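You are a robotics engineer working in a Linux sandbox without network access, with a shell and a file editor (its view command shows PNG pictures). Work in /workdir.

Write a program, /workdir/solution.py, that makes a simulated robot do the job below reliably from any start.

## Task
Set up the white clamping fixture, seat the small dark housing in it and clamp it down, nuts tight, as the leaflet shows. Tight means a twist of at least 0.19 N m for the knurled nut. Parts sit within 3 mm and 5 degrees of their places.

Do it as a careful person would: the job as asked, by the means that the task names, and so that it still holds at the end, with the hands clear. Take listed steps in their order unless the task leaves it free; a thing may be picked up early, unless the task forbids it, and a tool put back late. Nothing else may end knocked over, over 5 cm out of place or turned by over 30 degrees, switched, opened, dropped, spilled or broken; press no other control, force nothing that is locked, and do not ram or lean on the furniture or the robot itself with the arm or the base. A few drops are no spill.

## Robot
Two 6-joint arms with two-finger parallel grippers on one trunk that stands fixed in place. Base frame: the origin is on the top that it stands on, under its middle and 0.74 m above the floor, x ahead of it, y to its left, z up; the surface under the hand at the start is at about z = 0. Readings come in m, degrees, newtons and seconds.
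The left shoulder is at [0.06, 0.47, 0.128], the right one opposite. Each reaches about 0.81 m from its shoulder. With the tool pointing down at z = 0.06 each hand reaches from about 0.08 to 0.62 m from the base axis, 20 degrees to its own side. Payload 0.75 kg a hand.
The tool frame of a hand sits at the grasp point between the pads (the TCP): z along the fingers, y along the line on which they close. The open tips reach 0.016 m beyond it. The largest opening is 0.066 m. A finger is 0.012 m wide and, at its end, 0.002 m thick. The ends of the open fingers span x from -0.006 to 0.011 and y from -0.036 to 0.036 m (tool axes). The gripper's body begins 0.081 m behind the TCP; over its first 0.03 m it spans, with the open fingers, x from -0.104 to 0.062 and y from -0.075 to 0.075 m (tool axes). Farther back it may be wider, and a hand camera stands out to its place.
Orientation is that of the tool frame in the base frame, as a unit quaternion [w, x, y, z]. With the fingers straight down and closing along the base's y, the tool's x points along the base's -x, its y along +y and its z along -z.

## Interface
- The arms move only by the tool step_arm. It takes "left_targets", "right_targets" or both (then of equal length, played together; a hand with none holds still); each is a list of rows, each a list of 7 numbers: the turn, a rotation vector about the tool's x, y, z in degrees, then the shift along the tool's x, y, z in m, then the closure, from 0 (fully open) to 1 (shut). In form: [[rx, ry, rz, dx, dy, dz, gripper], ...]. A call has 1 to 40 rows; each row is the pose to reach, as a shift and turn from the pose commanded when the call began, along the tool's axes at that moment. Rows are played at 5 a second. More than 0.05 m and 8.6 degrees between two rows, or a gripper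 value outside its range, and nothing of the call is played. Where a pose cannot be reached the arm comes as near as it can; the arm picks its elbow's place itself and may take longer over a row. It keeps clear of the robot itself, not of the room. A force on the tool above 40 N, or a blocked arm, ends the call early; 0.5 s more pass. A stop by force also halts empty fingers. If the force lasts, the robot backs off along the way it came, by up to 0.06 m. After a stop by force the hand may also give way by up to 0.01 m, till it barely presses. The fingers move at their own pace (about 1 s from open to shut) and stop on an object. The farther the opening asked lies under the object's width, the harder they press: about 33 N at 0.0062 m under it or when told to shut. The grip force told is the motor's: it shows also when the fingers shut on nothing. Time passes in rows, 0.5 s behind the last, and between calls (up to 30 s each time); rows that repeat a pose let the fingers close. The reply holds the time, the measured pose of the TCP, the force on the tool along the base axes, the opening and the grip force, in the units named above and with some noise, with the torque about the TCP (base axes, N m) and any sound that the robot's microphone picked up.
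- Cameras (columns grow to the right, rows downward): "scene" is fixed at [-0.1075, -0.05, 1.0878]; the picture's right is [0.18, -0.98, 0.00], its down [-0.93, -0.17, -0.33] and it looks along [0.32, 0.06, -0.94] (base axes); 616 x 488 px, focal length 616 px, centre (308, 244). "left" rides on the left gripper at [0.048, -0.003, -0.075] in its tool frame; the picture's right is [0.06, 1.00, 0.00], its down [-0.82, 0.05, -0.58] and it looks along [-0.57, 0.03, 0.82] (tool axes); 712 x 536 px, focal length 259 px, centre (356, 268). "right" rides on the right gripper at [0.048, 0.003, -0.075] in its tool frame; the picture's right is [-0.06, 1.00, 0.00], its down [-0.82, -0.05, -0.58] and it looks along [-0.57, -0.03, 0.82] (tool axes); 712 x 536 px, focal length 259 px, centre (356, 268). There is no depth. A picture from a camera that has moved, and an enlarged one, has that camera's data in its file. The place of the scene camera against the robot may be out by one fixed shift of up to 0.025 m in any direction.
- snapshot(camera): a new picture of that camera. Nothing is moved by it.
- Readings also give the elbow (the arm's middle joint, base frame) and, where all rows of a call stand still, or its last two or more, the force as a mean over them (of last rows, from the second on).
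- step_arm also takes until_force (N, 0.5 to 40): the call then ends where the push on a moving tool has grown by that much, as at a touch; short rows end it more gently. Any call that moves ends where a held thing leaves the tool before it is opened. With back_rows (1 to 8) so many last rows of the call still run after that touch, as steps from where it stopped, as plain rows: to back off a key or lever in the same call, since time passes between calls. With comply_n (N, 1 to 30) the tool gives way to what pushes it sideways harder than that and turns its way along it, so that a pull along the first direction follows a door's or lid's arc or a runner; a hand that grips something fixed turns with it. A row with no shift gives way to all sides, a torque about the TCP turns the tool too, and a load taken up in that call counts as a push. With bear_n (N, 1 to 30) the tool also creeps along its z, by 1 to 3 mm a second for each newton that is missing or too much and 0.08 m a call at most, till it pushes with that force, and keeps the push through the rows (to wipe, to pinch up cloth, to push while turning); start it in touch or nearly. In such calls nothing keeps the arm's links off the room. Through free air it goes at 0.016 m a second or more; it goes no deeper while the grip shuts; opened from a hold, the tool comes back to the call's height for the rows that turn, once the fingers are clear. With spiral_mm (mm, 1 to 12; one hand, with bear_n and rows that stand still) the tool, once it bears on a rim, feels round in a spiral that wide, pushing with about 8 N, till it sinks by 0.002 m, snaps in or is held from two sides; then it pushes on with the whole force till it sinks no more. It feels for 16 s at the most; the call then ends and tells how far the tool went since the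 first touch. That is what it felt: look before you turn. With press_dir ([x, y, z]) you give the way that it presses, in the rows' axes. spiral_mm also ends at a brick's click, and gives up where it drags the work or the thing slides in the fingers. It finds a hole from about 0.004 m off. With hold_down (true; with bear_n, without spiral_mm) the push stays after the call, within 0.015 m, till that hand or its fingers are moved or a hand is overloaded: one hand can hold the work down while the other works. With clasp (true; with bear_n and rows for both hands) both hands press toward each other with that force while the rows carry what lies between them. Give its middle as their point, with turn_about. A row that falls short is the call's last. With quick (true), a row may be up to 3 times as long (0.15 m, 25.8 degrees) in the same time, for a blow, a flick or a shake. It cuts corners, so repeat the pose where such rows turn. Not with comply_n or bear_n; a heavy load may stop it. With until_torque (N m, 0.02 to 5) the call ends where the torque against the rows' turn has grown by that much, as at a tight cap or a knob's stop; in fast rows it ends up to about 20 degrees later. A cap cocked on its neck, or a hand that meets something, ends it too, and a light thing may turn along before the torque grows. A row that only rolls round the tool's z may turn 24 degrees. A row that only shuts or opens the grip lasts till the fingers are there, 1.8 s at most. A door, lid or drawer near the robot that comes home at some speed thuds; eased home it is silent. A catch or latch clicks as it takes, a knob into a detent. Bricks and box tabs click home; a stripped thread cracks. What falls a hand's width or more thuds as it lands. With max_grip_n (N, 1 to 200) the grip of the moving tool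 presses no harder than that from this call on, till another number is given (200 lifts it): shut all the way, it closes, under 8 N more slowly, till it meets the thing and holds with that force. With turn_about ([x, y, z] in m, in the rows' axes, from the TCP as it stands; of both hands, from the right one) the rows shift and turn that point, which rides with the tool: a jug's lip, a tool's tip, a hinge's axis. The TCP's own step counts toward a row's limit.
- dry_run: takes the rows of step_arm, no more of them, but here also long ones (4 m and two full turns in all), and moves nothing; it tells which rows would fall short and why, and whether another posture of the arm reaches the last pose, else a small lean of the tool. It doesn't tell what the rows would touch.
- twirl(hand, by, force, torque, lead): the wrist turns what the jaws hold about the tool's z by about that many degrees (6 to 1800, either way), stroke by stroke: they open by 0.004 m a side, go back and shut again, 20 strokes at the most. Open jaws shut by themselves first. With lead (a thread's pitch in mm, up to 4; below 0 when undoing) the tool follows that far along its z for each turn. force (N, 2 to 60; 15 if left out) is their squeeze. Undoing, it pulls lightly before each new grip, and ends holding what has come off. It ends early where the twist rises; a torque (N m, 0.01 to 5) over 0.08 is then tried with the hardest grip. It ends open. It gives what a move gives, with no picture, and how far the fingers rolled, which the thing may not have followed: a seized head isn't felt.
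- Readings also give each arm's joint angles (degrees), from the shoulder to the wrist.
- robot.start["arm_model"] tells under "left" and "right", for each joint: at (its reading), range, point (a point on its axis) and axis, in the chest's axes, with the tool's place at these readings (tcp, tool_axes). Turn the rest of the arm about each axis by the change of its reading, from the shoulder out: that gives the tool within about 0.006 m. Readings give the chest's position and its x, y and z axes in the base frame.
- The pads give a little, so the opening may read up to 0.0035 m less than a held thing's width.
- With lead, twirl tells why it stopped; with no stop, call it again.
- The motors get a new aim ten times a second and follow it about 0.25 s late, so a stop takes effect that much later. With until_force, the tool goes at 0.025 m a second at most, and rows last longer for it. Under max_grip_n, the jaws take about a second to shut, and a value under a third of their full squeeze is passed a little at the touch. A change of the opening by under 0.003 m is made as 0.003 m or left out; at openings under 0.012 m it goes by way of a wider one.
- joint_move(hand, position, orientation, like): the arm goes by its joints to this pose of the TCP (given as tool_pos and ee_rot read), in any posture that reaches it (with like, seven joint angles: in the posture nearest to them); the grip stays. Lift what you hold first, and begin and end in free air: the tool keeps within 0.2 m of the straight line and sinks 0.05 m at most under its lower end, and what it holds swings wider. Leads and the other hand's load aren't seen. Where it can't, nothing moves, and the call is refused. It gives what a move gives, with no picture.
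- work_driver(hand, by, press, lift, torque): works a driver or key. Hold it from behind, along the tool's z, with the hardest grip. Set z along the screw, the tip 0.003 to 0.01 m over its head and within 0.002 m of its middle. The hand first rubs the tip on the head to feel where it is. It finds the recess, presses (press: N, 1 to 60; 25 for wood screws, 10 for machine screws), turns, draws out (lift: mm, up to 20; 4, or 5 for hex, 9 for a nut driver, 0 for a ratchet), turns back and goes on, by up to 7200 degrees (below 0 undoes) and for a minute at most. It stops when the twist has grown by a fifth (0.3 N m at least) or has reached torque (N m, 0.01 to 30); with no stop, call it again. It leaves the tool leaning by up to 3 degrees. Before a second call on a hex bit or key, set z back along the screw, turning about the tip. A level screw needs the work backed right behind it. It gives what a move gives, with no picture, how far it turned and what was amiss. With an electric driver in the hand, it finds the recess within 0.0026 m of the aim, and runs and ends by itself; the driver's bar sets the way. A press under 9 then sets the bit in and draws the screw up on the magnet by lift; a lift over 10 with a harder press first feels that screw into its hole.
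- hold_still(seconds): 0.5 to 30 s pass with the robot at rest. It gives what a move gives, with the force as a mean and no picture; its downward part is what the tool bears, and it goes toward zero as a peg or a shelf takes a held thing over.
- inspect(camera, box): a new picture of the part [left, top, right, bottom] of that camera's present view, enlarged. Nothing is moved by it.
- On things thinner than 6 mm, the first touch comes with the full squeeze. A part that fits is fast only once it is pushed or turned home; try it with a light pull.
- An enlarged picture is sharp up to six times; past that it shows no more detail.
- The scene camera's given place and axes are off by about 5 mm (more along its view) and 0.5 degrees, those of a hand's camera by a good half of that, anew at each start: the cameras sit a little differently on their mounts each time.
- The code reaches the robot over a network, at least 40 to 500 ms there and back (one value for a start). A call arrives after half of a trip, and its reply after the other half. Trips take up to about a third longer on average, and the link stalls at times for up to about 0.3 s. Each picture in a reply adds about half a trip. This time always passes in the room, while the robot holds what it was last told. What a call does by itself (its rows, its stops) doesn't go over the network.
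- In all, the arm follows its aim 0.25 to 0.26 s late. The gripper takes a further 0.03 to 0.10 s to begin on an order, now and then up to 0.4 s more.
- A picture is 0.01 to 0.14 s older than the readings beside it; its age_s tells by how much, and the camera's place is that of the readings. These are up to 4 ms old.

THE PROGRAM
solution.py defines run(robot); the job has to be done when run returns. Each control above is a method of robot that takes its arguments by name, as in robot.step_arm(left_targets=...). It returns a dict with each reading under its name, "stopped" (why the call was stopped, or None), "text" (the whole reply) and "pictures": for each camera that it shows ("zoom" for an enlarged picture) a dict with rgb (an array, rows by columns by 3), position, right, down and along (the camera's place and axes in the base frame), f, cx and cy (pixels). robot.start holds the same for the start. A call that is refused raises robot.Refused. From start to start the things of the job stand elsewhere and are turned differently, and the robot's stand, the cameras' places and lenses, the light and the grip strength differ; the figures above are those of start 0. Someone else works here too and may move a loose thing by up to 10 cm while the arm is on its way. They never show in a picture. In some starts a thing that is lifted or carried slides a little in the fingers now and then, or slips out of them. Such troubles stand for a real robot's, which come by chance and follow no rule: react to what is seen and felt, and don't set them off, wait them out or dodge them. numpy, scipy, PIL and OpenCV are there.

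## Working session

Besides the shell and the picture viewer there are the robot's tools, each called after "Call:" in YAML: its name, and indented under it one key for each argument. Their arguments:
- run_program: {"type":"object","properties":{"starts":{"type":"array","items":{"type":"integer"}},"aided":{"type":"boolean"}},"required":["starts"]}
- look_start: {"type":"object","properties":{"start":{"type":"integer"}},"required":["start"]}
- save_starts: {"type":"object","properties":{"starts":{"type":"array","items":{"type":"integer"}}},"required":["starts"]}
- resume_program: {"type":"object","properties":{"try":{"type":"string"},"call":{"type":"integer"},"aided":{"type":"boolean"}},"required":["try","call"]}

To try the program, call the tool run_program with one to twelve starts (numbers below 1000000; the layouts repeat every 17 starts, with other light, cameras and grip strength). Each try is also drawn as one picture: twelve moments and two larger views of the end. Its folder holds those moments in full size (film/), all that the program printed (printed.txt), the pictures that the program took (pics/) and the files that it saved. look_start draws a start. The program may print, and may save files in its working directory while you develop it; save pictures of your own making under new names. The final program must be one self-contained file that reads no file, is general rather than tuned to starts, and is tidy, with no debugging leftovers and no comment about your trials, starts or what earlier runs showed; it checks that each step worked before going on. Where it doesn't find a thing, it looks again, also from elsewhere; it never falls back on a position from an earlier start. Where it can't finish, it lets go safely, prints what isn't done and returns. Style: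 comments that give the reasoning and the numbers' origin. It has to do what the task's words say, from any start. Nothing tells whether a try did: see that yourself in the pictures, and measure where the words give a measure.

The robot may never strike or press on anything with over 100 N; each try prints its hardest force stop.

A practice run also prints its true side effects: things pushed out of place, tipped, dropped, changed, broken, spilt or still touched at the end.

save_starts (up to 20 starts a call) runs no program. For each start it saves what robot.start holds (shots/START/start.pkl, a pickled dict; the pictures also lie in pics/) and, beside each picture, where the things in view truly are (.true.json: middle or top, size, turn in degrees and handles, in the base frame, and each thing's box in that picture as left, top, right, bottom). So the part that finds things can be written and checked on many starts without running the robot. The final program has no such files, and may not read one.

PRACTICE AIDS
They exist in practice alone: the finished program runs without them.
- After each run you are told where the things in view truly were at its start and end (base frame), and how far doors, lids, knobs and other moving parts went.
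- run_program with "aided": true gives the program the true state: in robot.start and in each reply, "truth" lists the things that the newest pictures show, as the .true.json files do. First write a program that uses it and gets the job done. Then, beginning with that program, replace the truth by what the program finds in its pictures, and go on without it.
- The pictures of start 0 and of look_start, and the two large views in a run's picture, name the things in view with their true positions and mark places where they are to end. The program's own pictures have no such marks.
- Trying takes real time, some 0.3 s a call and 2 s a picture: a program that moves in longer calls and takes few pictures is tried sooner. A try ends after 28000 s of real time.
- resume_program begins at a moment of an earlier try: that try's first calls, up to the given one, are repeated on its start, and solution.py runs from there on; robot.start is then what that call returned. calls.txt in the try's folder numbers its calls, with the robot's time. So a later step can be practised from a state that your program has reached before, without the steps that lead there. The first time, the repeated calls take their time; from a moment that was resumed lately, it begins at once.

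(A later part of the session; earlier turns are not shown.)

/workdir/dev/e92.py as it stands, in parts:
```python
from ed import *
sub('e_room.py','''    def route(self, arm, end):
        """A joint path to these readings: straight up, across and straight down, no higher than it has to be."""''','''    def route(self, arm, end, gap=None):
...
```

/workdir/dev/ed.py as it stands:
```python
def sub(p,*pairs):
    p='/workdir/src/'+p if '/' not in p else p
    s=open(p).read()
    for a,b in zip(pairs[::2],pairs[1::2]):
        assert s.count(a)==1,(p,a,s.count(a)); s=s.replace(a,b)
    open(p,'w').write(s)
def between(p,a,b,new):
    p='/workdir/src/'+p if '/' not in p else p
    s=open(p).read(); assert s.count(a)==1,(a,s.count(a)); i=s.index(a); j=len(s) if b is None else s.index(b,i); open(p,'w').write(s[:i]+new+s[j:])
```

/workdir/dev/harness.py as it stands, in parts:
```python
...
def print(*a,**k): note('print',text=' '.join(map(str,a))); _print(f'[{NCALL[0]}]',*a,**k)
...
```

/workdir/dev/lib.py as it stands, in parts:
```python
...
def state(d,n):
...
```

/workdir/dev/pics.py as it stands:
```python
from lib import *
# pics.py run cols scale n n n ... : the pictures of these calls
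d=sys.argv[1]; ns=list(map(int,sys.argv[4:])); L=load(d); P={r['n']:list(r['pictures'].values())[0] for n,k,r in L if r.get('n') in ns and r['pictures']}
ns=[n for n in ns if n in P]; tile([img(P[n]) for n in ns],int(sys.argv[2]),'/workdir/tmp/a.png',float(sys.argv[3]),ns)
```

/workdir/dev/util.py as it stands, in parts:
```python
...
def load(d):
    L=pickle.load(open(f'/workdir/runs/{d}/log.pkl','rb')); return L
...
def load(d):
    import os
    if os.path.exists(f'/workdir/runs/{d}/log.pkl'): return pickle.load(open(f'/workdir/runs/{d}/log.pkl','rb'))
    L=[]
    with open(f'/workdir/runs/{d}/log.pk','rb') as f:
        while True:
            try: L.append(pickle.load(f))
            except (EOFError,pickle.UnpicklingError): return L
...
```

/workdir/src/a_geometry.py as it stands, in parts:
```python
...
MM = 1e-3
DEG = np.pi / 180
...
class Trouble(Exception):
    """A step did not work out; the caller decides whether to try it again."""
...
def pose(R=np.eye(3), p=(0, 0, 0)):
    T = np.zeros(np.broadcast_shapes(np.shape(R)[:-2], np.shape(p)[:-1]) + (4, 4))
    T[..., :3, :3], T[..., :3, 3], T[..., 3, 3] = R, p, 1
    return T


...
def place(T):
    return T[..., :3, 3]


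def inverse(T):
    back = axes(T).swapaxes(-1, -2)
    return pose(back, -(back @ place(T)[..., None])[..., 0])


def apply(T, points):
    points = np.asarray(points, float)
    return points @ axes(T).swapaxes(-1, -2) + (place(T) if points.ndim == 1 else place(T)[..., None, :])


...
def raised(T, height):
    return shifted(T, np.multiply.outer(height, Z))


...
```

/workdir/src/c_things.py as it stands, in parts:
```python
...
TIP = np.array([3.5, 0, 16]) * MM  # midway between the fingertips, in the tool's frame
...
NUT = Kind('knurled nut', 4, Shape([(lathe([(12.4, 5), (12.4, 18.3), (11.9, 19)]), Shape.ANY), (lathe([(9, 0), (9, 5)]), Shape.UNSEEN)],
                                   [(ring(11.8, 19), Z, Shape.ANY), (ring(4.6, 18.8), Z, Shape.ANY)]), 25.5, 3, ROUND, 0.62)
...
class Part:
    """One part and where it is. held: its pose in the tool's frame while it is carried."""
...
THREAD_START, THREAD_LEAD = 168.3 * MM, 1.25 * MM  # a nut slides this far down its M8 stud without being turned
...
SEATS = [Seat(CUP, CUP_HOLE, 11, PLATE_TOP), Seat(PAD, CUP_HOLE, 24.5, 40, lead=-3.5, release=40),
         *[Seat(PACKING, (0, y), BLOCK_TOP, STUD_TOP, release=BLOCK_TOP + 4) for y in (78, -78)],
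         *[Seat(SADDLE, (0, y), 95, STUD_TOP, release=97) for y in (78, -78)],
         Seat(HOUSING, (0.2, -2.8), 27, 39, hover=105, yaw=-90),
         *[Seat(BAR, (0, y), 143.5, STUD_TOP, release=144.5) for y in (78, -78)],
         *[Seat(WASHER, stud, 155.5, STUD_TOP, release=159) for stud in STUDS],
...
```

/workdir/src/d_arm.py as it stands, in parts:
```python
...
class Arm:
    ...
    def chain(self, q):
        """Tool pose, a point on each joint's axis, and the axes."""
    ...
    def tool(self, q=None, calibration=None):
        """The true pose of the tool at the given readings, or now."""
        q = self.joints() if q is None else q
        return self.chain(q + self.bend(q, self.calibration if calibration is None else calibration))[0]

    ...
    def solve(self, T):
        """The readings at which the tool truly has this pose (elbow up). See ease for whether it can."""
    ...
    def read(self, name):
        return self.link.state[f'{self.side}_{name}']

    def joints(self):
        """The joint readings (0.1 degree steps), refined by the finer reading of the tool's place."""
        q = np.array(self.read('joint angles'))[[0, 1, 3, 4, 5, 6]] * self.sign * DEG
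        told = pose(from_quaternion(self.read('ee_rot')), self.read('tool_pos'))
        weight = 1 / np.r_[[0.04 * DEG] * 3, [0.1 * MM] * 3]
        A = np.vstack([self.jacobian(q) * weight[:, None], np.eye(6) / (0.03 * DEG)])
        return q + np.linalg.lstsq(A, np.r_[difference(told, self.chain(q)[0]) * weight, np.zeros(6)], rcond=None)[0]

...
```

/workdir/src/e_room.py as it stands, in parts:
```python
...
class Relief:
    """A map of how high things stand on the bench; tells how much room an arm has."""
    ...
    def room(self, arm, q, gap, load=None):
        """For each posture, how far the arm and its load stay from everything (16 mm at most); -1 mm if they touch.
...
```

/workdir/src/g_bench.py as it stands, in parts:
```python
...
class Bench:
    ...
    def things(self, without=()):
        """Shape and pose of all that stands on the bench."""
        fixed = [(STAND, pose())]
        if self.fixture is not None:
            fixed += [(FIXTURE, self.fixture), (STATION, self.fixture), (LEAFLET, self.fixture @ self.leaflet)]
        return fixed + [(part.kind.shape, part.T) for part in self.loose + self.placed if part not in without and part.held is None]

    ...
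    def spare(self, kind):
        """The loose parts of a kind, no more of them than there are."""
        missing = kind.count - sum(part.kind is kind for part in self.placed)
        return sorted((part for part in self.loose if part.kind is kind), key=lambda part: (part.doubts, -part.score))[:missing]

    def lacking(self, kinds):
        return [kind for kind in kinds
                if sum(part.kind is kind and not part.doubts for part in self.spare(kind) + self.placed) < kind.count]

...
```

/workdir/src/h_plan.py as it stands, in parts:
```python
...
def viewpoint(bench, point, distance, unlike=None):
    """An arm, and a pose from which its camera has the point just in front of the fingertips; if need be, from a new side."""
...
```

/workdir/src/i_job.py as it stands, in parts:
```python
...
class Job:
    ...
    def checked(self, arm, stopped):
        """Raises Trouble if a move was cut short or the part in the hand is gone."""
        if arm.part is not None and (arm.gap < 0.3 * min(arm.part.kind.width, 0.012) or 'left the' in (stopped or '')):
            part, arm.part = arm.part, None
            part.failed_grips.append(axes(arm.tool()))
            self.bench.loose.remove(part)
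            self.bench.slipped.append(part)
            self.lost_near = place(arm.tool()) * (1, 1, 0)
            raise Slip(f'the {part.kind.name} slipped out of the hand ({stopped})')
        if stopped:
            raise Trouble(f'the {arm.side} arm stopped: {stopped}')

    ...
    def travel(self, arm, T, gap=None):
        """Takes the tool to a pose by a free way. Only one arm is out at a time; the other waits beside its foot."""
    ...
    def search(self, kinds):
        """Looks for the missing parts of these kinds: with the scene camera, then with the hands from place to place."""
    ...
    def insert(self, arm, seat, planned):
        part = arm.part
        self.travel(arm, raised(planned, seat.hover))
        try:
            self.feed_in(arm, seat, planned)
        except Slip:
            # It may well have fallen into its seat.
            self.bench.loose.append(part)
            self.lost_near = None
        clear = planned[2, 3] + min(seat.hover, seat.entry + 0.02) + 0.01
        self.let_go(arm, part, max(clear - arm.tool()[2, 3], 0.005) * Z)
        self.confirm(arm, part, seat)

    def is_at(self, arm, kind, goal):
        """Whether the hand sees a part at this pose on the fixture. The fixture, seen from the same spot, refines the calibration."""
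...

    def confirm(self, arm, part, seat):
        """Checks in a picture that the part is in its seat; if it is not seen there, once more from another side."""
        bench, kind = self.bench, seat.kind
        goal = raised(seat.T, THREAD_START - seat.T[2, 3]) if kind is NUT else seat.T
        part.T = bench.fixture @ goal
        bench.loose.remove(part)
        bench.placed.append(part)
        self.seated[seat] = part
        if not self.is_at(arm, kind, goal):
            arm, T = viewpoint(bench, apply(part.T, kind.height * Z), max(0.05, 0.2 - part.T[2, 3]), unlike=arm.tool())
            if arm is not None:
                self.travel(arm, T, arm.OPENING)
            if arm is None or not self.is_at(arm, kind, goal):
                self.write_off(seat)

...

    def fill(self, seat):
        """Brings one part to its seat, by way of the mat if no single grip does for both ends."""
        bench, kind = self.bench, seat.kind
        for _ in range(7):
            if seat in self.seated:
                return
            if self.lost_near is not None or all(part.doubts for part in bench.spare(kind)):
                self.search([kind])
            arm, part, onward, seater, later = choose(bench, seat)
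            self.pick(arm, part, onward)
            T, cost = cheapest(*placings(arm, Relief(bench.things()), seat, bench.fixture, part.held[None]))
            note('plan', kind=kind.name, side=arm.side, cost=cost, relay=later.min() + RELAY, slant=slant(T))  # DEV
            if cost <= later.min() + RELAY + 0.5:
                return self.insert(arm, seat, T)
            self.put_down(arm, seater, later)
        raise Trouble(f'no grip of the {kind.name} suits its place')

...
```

```bash
cd /workdir; cat src/e_room.py; cat dev/t53.py
```

```text
# ---------------------------------------------------------------- room to move

def hand_points(gap):
    """Points on the hand's lower surfaces (tool frame), close enough that no stud slips between them."""
    def face(xs, ys, z, spacing=7):
        return box(*[np.linspace(a, b, 1 + int(np.ceil((b - a) / spacing))) for a, b in (xs, ys)], [z])

    body = [face((-20, 33), (-76, 76), -73),  # the fingers' rail, and its sides
            *[face((x, x), (-76, 76), z) for x in (-20, 33) for z in (-88, -102)], *[face((-20, 33), (y, y), -102) for y in (-76, 76)],
            face((33, 63), (-8, 8), -75), face((63, 63), (-8, 8), -96),  # the hand camera
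            face((-110, -27), (-24, 24), -103), face((-110, -110), (-24, 24), -143, 16),  # the box on the other side
            ring(36, -140, n=8), ring(40, -200, n=8)]  # the wrist
    finger = [face((-1.5 - 0.24 * up, 8.5 + 0.24 * up), (0, 1.5 + 0.29 * up), 16 - up, 9) for up in (0, 5, 12, 22, 35, 50)]
    finger = np.vstack(finger + [face((-20, 28.5), (3, 28), -46, 9)]) + (0, gap / MM / 2, 0)
    return np.vstack(body + [finger, finger * (1, -1, 1)]) * MM


class Relief:
    """A map of how high things stand on the bench; tells how much room an arm has."""
    CELL = 2 * MM
    CORNER = np.array([-0.2, -0.8])
    SIZE = (500, 800)
    MARGINS = np.array([0, 2, 4, 6, 10, 16]) * MM

    def __init__(self, things):
        top = np.zeros(self.SIZE, np.float32)
        for shape, T in things:
            for (corners, _), faces in zip(shape.solids, shape.faces):
                corners, planes = apply(T, corners), faces @ inverse(T)
                cells = self.cells(corners)
                first, last = cells.min(0), cells.max(0) + 1
                inside = np.zeros(last - first, np.uint8)
                cv2.fillConvexPoly(inside, cv2.convexHull((cells - first)[:, ::-1].astype(np.int32)), 1)
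                under = np.argwhere(inside) + first
                roofs = planes[planes[:, 2] > 0.1]
                heights = (-((self.CORNER + under * self.CELL) @ roofs[:, :2].T + roofs[:, 3]) / roofs[:, 2]).min(1)
                np.maximum.at(top, tuple(under.T), np.minimum(heights, corners[:, 2].max()))
        self.maps = [cv2.dilate(top, cv2.getStructuringElement(cv2.MORPH_ELLIPSE, (1 + 2 * round(margin / self.CELL),) * 2))
                     for margin in self.MARGINS]

    @classmethod
    def cells(cls, points):
        return np.clip(np.rint((points[..., :2] - cls.CORNER) / cls.CELL).astype(int), 0, np.array(cls.SIZE) - 1)

    def height(self, point):
        return float(self.maps[0][tuple(self.cells(point))])

    def room(self, arm, q, gap, load=None):
        """For each posture, how far the arm and its load stay from everything (16 mm at most); -1 mm if they touch.

        The fingertips need room only to their sides: they are meant to come down to what a part lies on.
        """
        T, (shoulder, _, elbow, wrist, *_), _ = arm.chain(q + arm.bend(q, arm.calibration))
        own = hand_points(gap)
        upright = np.clip((0.01 - own[:, 2]) / 0.03, 0, 1)
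        # Upper arm and forearm are some 60 mm thick; their undersides are what could touch.
        share = np.linspace(0, 1, 16)[:, None]
        links = np.concatenate([(shoulder + share * (elbow - shoulder)[:, None])[:, 8:],
                                elbow[:, None] + share * (wrist - elbow)[:, None]], 1)
        across = 0.022 * unit(np.cross(Z, wrist - shoulder))[:, None]
        points = [apply(T, own)] + [links + k * across - 0.035 * Z for k in (-1, 0, 1)]
        points = np.concatenate(points + ([apply(T, load)] if load is not None else []), 1)
        upright = np.r_[upright, np.ones(points.shape[1] - len(own))]
        rows, columns = np.moveaxis(self.cells(points), -1, 0)
        cells, heights = rows * self.SIZE[1] + columns, points[..., 2] + (1 - upright) * 1.5 * MM
        room, clear = np.full(len(q), -MM), np.flatnonzero(~arm.guarded(q, own[::3]))
        for margin, top in zip(self.MARGINS, self.maps):
            clear = clear[(heights[clear] - margin * upright >= top.take(cells[clear])).all(1)]
            room[clear] = margin
        return room

    def route(self, arm, end, gap=None):
        """A joint path to these readings: straight up, across and straight down, no higher than it has to be.

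        gap: what the fingers open to on the way.
        """
        start = arm.joints()
        A, B = arm.tool(start), arm.tool(end)
        load = None if arm.part is None else apply(arm.part.held, arm.part.kind.shape.skin)
        gap = max(arm.gap, (1 - arm.closure) * arm.OPENING, gap or 0)
        wanted = self.room(arm, np.array([start, end]), gap, load)
        best, lowest = None, min(A[2, 3], B[2, 3])
        if apart(A, B) > 0.1:
            lowest = max(lowest, 0.085)  # over any small part that the pictures have missed
        for pull, rise in itertools.product((1, 0.8, 0.6), np.arange(0, 0.36, 0.03)):
            level = lowest + rise
            up, down = (np.vstack([q, arm.straight(raised(T, level - T[2, 3]), T)]) if level > T[2, 3] else q[None]
                        for q, T in ((start, A), (end, B)))
            middle = arm.tool((up[-1] + down[-1]) / 2)
            middle = arm.within(arm.solve(shifted(middle, (pull - 1) * (place(middle) - arm.shoulder) * (1, 1, 0))))
            across = np.vstack([arm.swing(up[-1], middle), arm.swing(middle, down[-1])])
            path = np.vstack([up, across, down[::-1]])
            # Near its two ends the path can't have more room than the ends themselves have.
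            tips = place(arm.tool(path))
            need = np.minimum(self.MARGINS[-1], np.minimum(*[room + 0.25 * np.maximum(length((tips - place(T))[:, :2]) - 0.01, 0)
                                                           for room, T in zip(wanted, (A, B))]))
            lack = (need - self.room(arm, path, gap, load)).max()
            if best is None or lack < best[0]:
                best = lack, path, self.room(arm, path, gap, load).min()
            if lack <= 3 * MM:
                break
        if best[2] < min(wanted.min(), 2 * MM):
            raise Trouble('no free way for the arm')
        return best[1]
from lib import *
d=sys.argv[1]; a,b=map(int,sys.argv[2:4]); w=sys.argv[4]; L=load(d); B=None
n=0;last=None
for name,k,r in L:
    n=r.get('n',n)
    if not a<=n<=b: continue
    if r.get('truth'):
        s=[(*[round(x*1e3) for x in t['centre']],round(t['yaw']),[round(x*1e3) for x in t['size']]) for t in r['truth'] if w in t['name']]
        if s!=last and s: print(n,s)
        last=s or last
    if name=='note:view' and k['side']!='scene': tool=k['tool']
    if name=='note:load': T=tool@k['after']; print(n,'   load at',(place(T)/MM).round(),'tilt %.0f'%(tilt(T)/DEG),'slant %.0f'%(slant(tool)/DEG),'side %.0f'%(np.arcsin(tool[2,1])/DEG), 'tip',(apply(tool,TIP)/MM).round())
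    if name=='note:pick': T=k['after']; print(n,'   pick at',(place(T)/MM).round(),'tilt %.0f'%(tilt(T)/DEG))
    if name=='note:grip': T=k['got']; print(n,'   grip tip',(apply(T,TIP)/MM).round(),'side %.0f'%(np.arcsin(T[2,1])/DEG),k['gap'])
```

```bash
cd /workdir/dev; cat > t90.py <<'E'
from lib import *
d='037_start1038'; L=load(d)
for name,k,r in L:
    if r.get('n') in (328,329,331,332,333) and not name.startswith('note'):
        print(r['n'],name,{a:(np.array(b).shape if 'targets' in a else b) for a,b in k.items()})
        for s in ('right_tool_pos','right_ee_rot','right_contact_force','right_moment','right_joint angles','right_finger_gap','right_elbow','left_tool_pos'): print('   ',s,r.get(s))
        if r['n']==331: print(np.array(k['right_targets'])[:14]); print(r['text'][:900])
E
python t90.py; python pics.py 037_start1038 2 1 329 330 336; ls ../runs/037_start1038 ../runs/037_start1038/film
```

```text
328 step_arm {'right_targets': (1, 7)}
    right_tool_pos [0.2739, -0.2362, 0.2128]
    right_ee_rot [-0.223, 0.014, 0.974, 0.028]
    right_contact_force [0.3, -1.5, -1.1]
    right_moment [-0.04, -0.01, 0.01]
    right_joint angles [36.4, 3.0, 0.0, 93.2, 18.3, 102.4, 39.1]
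    right_finger_gap 0.0659
    right_elbow [0.1209, -0.4249, 0.4249]
    left_tool_pos [0.27, 0.5212, 0.2786]
329 snapshot {'camera': 'right'}
    right_tool_pos None
    right_ee_rot None
    right_contact_force None
    right_moment None
    right_joint angles None
    right_finger_gap None
    right_elbow None
    left_tool_pos None
331 step_arm {'right_targets': (22, 7)}
    right_tool_pos [0.2866, -0.2265, 0.1906]
    right_ee_rot [-0.142, -0.271, 0.951, 0.039]
    right_contact_force [-1.0, -1.4, -1.1]
    right_moment [0.0, -0.01, 0.02]
    right_joint angles [40.7, 3.6, 0.0, 94.4, 10.7, 95.0, 8.5]
    right_finger_gap 0.0281
    right_elbow [0.1189, -0.4189, 0.4241]
    left_tool_pos [0.27, 0.5213, 0.2786]
[[  1.106  -0.085  -3.1    -0.005   0.001   0.011   0.576]
 [  1.469  -2.227  -8.991  -0.014   0.004   0.014   0.576]
 [  2.041  -4.32  -14.885  -0.022   0.007   0.017   0.576]
 [  2.814  -6.351 -20.772  -0.03    0.01    0.02    0.576]
 [  3.777  -8.312 -26.647  -0.038   0.013   0.023   0.576]
 [  4.925 -10.199 -32.517  -0.045   0.017   0.025   0.576]
 [  6.251 -12.005 -38.38   -0.053   0.02    0.027   0.576]
 [  7.75  -13.724 -44.232  -0.06    0.023   0.029   0.576]
 [  9.414 -15.348 -50.063  -0.067   0.027   0.031   0.576]
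 [ 11.236 -16.87  -55.867  -0.074   0.03    0.032   0.576]
 [ 13.215 -18.291 -61.652  -0.081   0.034   0.033   0.576]
 [ 15.348 -19.603 -67.417  -0.087   0.038   0.034   0.576]
 [ 17.631 -20.804 -73.155  -0.093   0.042   0.035   0.576]
 [ 20.055 -21.884 -78.848  -0.099   0.046   0.036   0.576]]
time: 650.4
left_tool_pos: [0.27, 0.5213, 0.2786]
left_ee_rot: [-0.012, -0.093, 0.996, 0.001]
left_contact_force: [0.1, -0.4, 0.1]
left_moment: [0.0, 0.0, -0.01]
left_finger_gap: 0.0226
left_grasp_force: 0.0
left_joint angles: [-13.4, -25.3, 0.0, 105.0, -0.3, 101.7, -2.8]
left_elbow: [-0.012, 0.4531, 0.425]
right_tool_pos: [0.2866, -0.2265, 0.1906]
right_ee_rot: [-0.142, -0.271, 0.951, 0.039]
right_contact_force: [-1.0, -1.4, -1.1]
right_moment: [0.0, -0.01, 0.02]
right_finger_gap: 0.0281
right_grasp_force: 0.0
right_joint angles: [40.7, 3.6, 0.0, 94.4, 10.7, 95.0, 8.5]
right_elbow: [0.1189, -0.4189, 0.4241]
right joints allow a turn about the tool's z of: [160.0, -180.0]
chest position: [-0.0001, -0.0002, 0.128]
chest axes: [[1.0, 0.0001, 0.0], [-0.0001, 1.0, 0.0], [0.0, 0.0, 1.0]]
stops so far: 1, the hardest at 47 N
stopped in row 8 (right hand): the force on the tool passed its limit
332 step_arm {'right_targets': (1, 7)}
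    right_tool_pos [0.2858, -0.2272, 0.1903]
    right_ee_rot [-0.147, -0.27, 0.951, 0.038]
    right_contact_force [-2.4, -2.0, -1.1]
    right_moment [0.02, -0.05, 0.05]
    right_joint angles [40.6, 3.7, 0.0, 94.4, 10.9, 95.5, 8.6]
    right_finger_gap 0.0402
    right_elbow [0.1202, -0.419, 0.4239]
    left_tool_pos [0.27, 0.5212, 0.2787]
333 step_arm {'right_targets': (6, 7)}
    right_tool_pos [0.2862, -0.227, 0.2262]
    right_ee_rot [-0.143, -0.271, 0.951, 0.042]
    right_contact_force [-1.0, -0.3, -1.5]
    right_moment [0.0, -0.04, -0.02]
    right_joint angles [40.4, 2.9, 0.0, 88.6, 11.4, 101.5, 9.5]
    right_finger_gap 0.0402
    right_elbow [0.1169, -0.4221, 0.4249]
    left_tool_pos [0.27, 0.5212, 0.2787]
../runs/037_start1038:
calls.txt
film
film.png
log.pk
pics
printed.txt
solution.py
state_0.pz
state_109.pz
state_196.pz
state_221.pz
state_244.pz
state_285.pz
state_330.pz
state_350.pz
state_41.pz

../runs/037_start1038/film:
00_0s.png
01_46s.png
02_80s.png
03_132s.png
04_176s.png
05_249s.png
06_312s.png
07_437s.png
08_540s.png
09_746s.png
10_876s.png
11_946s.png
```

View /workdir/tmp/a.png

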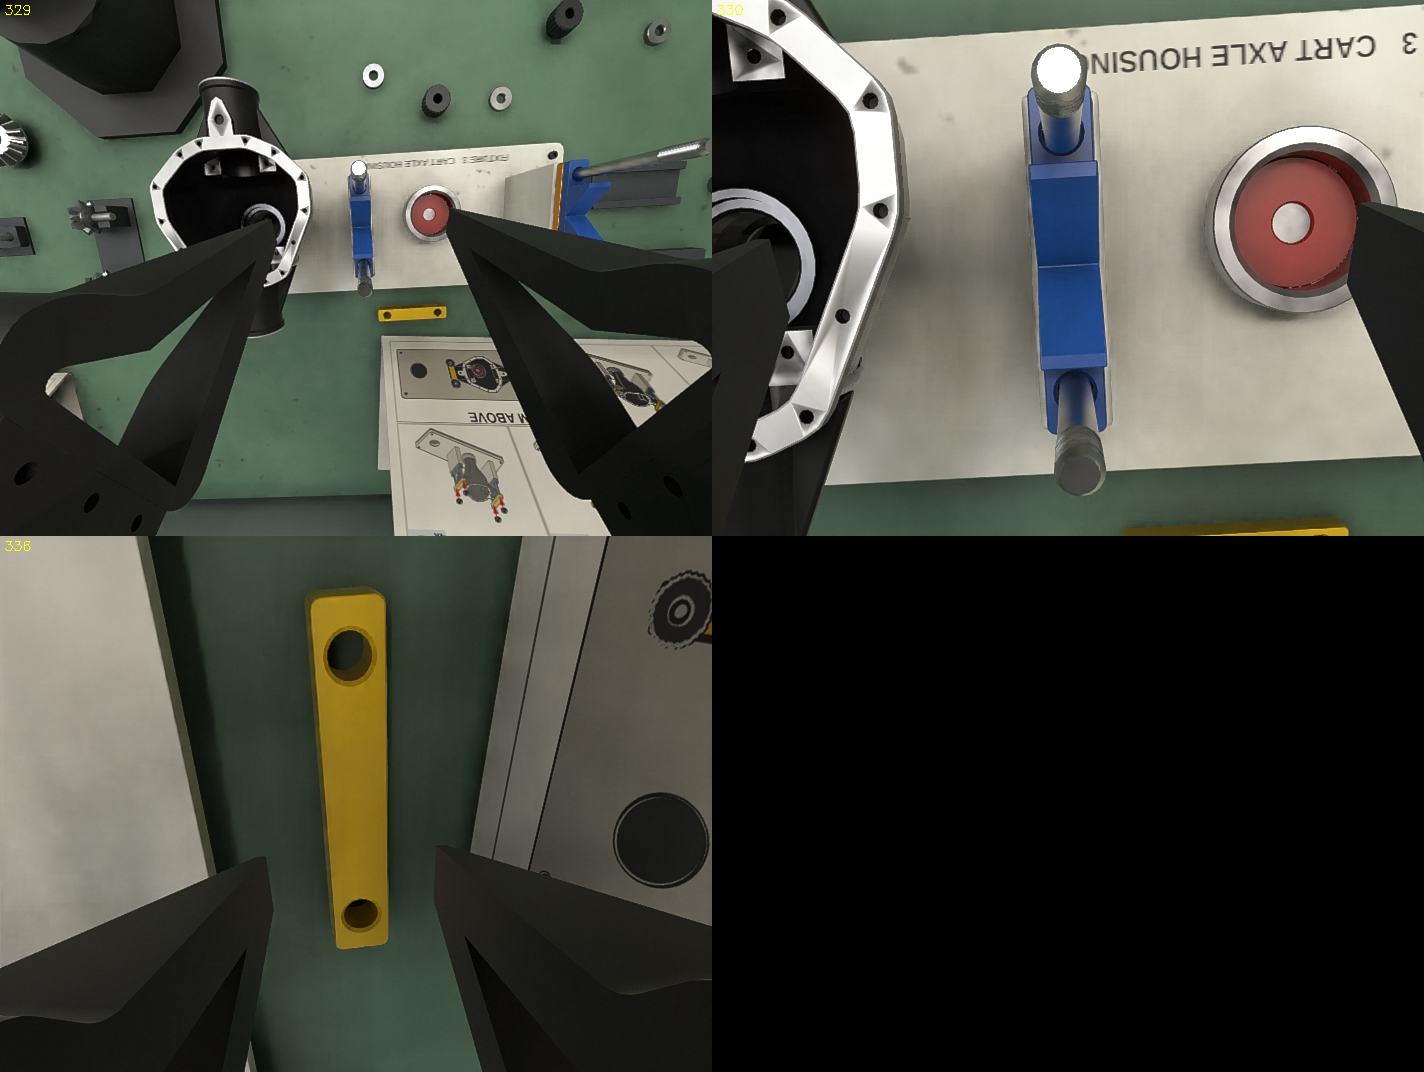

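```bash
cd /workdir/dev; cat > t90.py <<'E'
from lib import *
d='037_start1038'; J=state(d,330); B=J.bench; arm=B.arms[1]; L=load(d)
rows=[np.array(k['right_targets']) for name,k,r in L if r.get('n')==331 and name=='step_arm'][0]
R=Relief(B.things()); T0=arm.chain(arm.aim)[0]
from scipy.spatial.transform import Rotation as Ro
Ts=np.array([T0@pose(Ro.from_rotvec(r[:3]*DEG).as_matrix(),r[3:6]) for r in rows])
cal=arm.calibration; arm.calibration=cal*0; q=arm.solve(Ts); arm.calibration=cal
q=q-(arm.aim-arm.joints())
for g in (0.066,0.05,0.04,0.028): print(g,R.room(arm,q,g)/MM)
print((apply(inverse(B.fixture),apply(arm.tool(q),TIP))/MM).round()[:12])
E
python t90.py
```

```text
0.066 [16. 16. 16. 10. 10. 16. 16. 16. 16. 16. 16. 16. 16. 16. 16. 16. 10. 10. 10. 10. 10. 10.]
0.05 [16. 16. 10.  6.  6.  6. 16. 16. 16. 16. 16. 16. 16. 16. 16. 16. 10. 10. 10. 10. 10. 10.]
0.04 [16. 16. 10.  2.  2.  4. 10. 16. 16. 16. 16. 16. 16. 16. 16. 16. 10. 10. 10. 10. 10. 10.]
0.028 [16. 16.  6. -1. -1.  0.  6. 16. 16. 16. 16. 16. 16. 16. 16. 16. 10. 10. 10. 10. 10. 10.]
[[ -3. -78. 186.]
 [  4. -75. 179.]
 [ 11. -72. 173.]
 [ 18. -70. 167.]
 [ 24. -67. 161.]
 [ 31. -64. 155.]
 [ 38. -61. 150.]
 [ 45. -58. 145.]
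 [ 51. -54. 141.]
 [ 58. -51. 137.]
 [ 65. -47. 133.]
 [ 71. -44. 130.]]
```

```bash
cd /workdir/dev; cat ed.py; cat > e91.py <<'E'
from ed import *
sub('e_room',
'''        gap: what the fingers open to on the way.
''','''        gap: what the fingers open or close to on the way.
''',
'''        gap = max(arm.gap, (1 - arm.closure) * arm.OPENING, gap or 0)
        wanted = self.room(arm, np.array([start, end]), gap, load)
''','''        now = max(arm.gap, (1 - arm.closure) * arm.OPENING)

        def rooms(q):
            # A stud may pass between open fingers and not between closing ones, so both gaps count.
            return np.min([self.room(arm, q, opening, load) for opening in {now, gap or now}], 0)

        wanted = rooms(np.array([start, end]))
''',
'''            lack = (need - self.room(arm, path, gap, load)).max()
            if best is None or lack < best[0]:
                best = lack, path, self.room(arm, path, gap, load).min()
''','''            left = rooms(path)
            lack = (need - left).max()
            if best is None or lack < best[0]:
                best = lack, path, left.min()
''')
between('i_job','    def confirm(self, arm, part, seat):','    def fill(self, seat):','''    def confirm(self, seat, arm=None):
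        """Books a seat as filled if a picture shows that: from where this arm is, or else from another side."""
        bench, kind = self.bench, seat.kind
        goal = raised(seat.T, THREAD_START - seat.T[2, 3]) if kind is NUT else seat.T
        part = self.seated[seat] = Part(kind, bench.fixture @ goal)
        bench.placed.append(part)
        if arm is None or not self.is_at(arm, kind, goal):
            arm, T = viewpoint(bench, apply(part.T, kind.height * Z), max(0.05, 0.2 - part.T[2, 3]), unlike=arm and arm.tool())
            if arm is not None:
                self.travel(arm, T, arm.OPENING)
            if arm is None or not self.is_at(arm, kind, goal):
                bench.placed.remove(self.seated.pop(seat))
        return seat in self.seated

    def write_off(self, seat):
        if seat in self.seated:
            self.bench.placed.remove(self.seated.pop(seat))
        self.lost_near = apply(self.bench.fixture, place(seat.T)) * (1, 1, 0)
        raise Trouble(f'the {seat.kind.name} is not in its place')

''')
sub('i_job',
'''        self.confirm(arm, part, seat)

    def is_at''','''        self.bench.loose.remove(part)
        if not self.confirm(seat, arm):
            self.write_off(seat)

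    def is_at''',
'''                self.search([kind])
            arm, part''','''                self.search([kind])
                # One that has slipped on the way and is nowhere on the bench may have fallen into a seat.
                for other in SEATS:
                    if other.kind is kind and other not in self.seated and bench.lacking({part.kind for part in bench.slipped} & {kind}):
                        self.confirm(other)
                if seat in self.seated:
                    return
            arm, part''')
E
python e91.py; sed -n '/    def insert/,/    def clear_the_way/p' ../src/i_job.py
```

```text
def sub(p,*pairs):
    p='/workdir/src/'+p if '/' not in p else p
    s=open(p).read()
    for a,b in zip(pairs[::2],pairs[1::2]):
        assert s.count(a)==1,(p,a,s.count(a)); s=s.replace(a,b)
    open(p,'w').write(s)
def between(p,a,b,new):
    p='/workdir/src/'+p if '/' not in p else p
    s=open(p).read(); assert s.count(a)==1,(a,s.count(a)); i=s.index(a); j=len(s) if b is None else s.index(b,i); open(p,'w').write(s[:i]+new+s[j:])
    def insert(self, arm, seat, planned):
        part = arm.part
        self.travel(arm, raised(planned, seat.hover))
        try:
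            self.feed_in(arm, seat, planned)
        except Slip:
            # It may well have fallen into its seat.
            self.bench.loose.append(part)
            self.lost_near = None
        clear = planned[2, 3] + min(seat.hover, seat.entry + 0.02) + 0.01
        self.let_go(arm, part, max(clear - arm.tool()[2, 3], 0.005) * Z)
        self.confirm(arm, part, seat)

    def is_at(self, arm, kind, goal):
        """Whether the hand sees a part at this pose on the fixture. The fixture, seen from the same spot, refines the calibration."""
        bench = self.bench
        arm.grip(arm.OPENING)
        view = bench.look(arm)
        fit = bench.fit_fixture(view)
        if fit.support > 0.6 and fit.points > 100:
            bench.sight(arm, view, fit)
            bench.calibrate()
        goal = bench.fixture @ goal
        view = bench.look(arm, apply(goal, kind.height * Z), min(1.15 * kind.size + 0.02, 0.17))
        if kind is PAD:
            # Down in the cup its edge is in the shade, but its colour shows.
            share = np.average(view.colour('red'), weights=kind.shape.silhouette(view, goal) * (1 - view.blind) + 1e-6)
            note('pad', share=share)  # DEV
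            return share > 0.2
        fit = fit_part(view, kind, [goal], [0.05, 0.05, 0.03, 0.001, 0.001, 0.004])
        note('confirm', kind=kind.name, support=fit.support, error=difference(fit.T, goal), points=fit.points)  # DEV
        return fit.support > 0.5

    def confirm(self, arm, part, seat):
        """Checks in a picture that the part is in its seat; if it is not seen there, once more from another side."""
        bench, kind = self.bench, seat.kind
        goal = raised(seat.T, THREAD_START - seat.T[2, 3]) if kind is NUT else seat.T
        part.T = bench.fixture @ goal
        bench.loose.remove(part)
        bench.placed.append(part)
        self.seated[seat] = part
        if not self.is_at(arm, kind, goal):
            arm, T = viewpoint(bench, apply(part.T, kind.height * Z), max(0.05, 0.2 - part.T[2, 3]), unlike=arm.tool())
            if arm is not None:
                self.travel(arm, T, arm.OPENING)
            if arm is None or not self.is_at(arm, kind, goal):
                self.write_off(seat)

    def write_off(self, seat):
        part = self.seated.pop(seat)
        self.bench.placed.remove(part)
        self.lost_near = place(part.T) * (1, 1, 0)
        raise Trouble(f'the {part.kind.name} is not in its place')

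    def fill(self, seat):
        """Brings one part to its seat, by way of the mat if no single grip does for both ends."""
        bench, kind = self.bench, seat.kind
        for _ in range(7):
            if seat in self.seated:
                return
            if self.lost_near is not None or all(part.doubts for part in bench.spare(kind)):
                self.search([kind])
            arm, part, onward, seater, later = choose(bench, seat)
            self.pick(arm, part, onward)
            T, cost = cheapest(*placings(arm, Relief(bench.things()), seat, bench.fixture, part.held[None]))
            note('plan', kind=kind.name, side=arm.side, cost=cost, relay=later.min() + RELAY, slant=slant(T))  # DEV
            if cost <= later.min() + RELAY + 0.5:
                return self.insert(arm, seat, T)
            self.put_down(arm, seater, later)
        raise Trouble(f'no grip of the {kind.name} suits its place')

    def clear_the_way(self):Traceback (most recent call last):
  File "/workdir/dev/e91.py", line 2, in <module>
    sub('e_room',
    ~~~^^^^^^^^^^
    '''        gap: what the fingers open to on the way.
    ^^^^^^^^^^^^^^^^^^^^^^^^^^^^^^^^^^^^^^^^^^^^^^^^^^^^
    ...<18 lines>...
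                    best = lack, path, left.min()
                    ^^^^^^^^^^^^^^^^^^^^^^^^^^^^^
    ''')
    ^^^^
  File "/workdir/dev/ed.py", line 3, in sub
    s=open(p).read()
      ~~~~^^^
FileNotFoundError: [Errno 2] No such file or directory: '/workdir/src/e_room'
```

```bash
cd /workdir/dev; python t53.py 037_start1038 355 480 housing | head; python t53.py 037_start1039 300 480 housing | head -20; python show.py 037_start1038 361 420 found print | head -40;  cat ../runs/037_start1039/printed.txt; cd ../runs; grep -h "slipped out" 02*/printed.txt 03[0-3]*/printed.txt 036*/printed.txt | sed 's/.*the \(.*\) slipped.*row \([0-9]*\).*/\1 \2/' | grep -v Trying | sort | uniq -c
```

```text
355 [(259, -322, 68, 0, [168, 102, 120])]
356    grip tip [ 272. -364.  111.] side 8 0.0062
357 [(259, -324, 79, -1, [168, 102, 120])]
358 [(259, -326, 105, -1, [168, 102, 120])]
359    load at [ 256. -331.   45.] tilt 1 slant 8 side 7 tip [ 270. -367.  150.]
360 [(250, -164, 92, -90, [168, 102, 120])]
300 [(351, -163, 92, -90, [168, 102, 120])]
361 print DROP housing [ 0.232 -0.188  0.228]
361 print Trying again: the housing slipped out of the hand (the held thing left the tool).
389 found housing (230,-89,5) tilt 0 sup 0.30 match 1.00
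391 found housing (206,-91,5) tilt 0 sup 0.25 match 1.00
416 print Trying again: no way to bring a housing to its place.
[160] Trying again: the packing piece has turned in the fingers.
[293] DROP housing [ 0.33  -0.182  0.242]
[293] Trying again: the housing slipped out of the hand (the held thing left the tool).
[346] Trying again: no way to bring a housing to its place.
[408] FAILED no way to bring a housing to its place
      1 clamp bar 3
      1 clamp bar 7
      1 housing 6
      1 knurled nut 5
      4 knurled nut 6
      3 knurled nut 7
      1 knurled nut 8
      1 locating cup 7
      1 nose pad 10
      1 nose pad 29
      3 nose pad 3
      1 nose pad 5
      1 packing piece 3
      1 packing piece 4
      1 packing piece 5
      1 packing piece 6
      2 packing piece 7
      1 thick washer 12
      1 thick washer 3
      1 vee saddle 12
      1 vee saddle 30
      1 vee saddle 4
      1 vee saddle 9
```

```bash
cd /workdir/dev; python - <<'E'
s=open('e91.py').read()
s=s[:s.index("between('i_job'")].replace("'e_room'","'e_room.py'")
s+='''
between('i_job.py','    def confirm(self, arm, part, seat):','    def fill(self, seat):',"""    def confirm(self, seat, arm=None):
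        \\"\\"\\"Books a seat as filled if a picture shows that: from where this arm is, or else from another side.\\"\\"\\"
        bench, kind = self.bench, seat.kind
        goal = raised(seat.T, THREAD_START - seat.T[2, 3]) if kind is NUT else seat.T
        part = Part(kind, bench.fixture @ goal)
        bench.placed.append(part)  # for the hands to keep clear of, till it is known
        try:
            if arm is None or not self.is_at(arm, kind, goal):
                arm, T = viewpoint(bench, apply(part.T, kind.height * Z), max(0.05, 0.2 - part.T[2, 3]), arm and arm.tool())
                if arm is None:
                    return
                self.travel(arm, T, arm.OPENING)
                if not self.is_at(arm, kind, goal):
                    return
            self.seated[seat] = part
        finally:
            if seat not in self.seated:
                bench.placed.remove(part)

""")
sub('i_job.py',
"""            self.bench.loose.append(part)
            self.lost_near = None
""","""            self.bench.loose.append(part)
""",
"""        self.confirm(arm, part, seat)

    def is_at""","""        self.bench.loose.remove(part)
        self.lost_near = place(part.T) * (1, 1, 0)  # till it is seen
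        self.confirm(seat, arm)
        if seat not in self.seated:
            raise Trouble(f'the {seat.kind.name} is not in its place')
        self.lost_near = None

    def is_at""",
"""            if seat in self.seated:
                return
            if self.lost_near is not None or all(part.doubts for part in bench.spare(kind)):
                self.search([kind])
""","""            if seat not in self.seated and (self.lost_near is not None or all(part.doubts for part in bench.spare(kind))):
                self.search([kind])
                # One that has slipped and is nowhere on the bench may have fallen into a seat.
                for other in SEATS:
                    if other.kind is kind and other not in self.seated and bench.upset and bench.lacking([kind]):
                        self.confirm(other)
            if seat in self.seated:
                return
""",
"""                self.write_off(seat)
            self.check_nut_grip""","""                self.bench.placed.remove(self.seated.pop(seat))
                self.lost_near = place(nut.T) * (1, 1, 0)
                raise Trouble('the nut has come off its stud')
            self.check_nut_grip""")
'''
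open('e91.py','w').write(s)
E
python e91.py; grep -n "write_off" ../src/*; python pics.py 037_start1038 3 0.7 366 367 368 369 370 371 372 373 375 377 379 381 383 385 387 389 391
```

```text
(no output)
```

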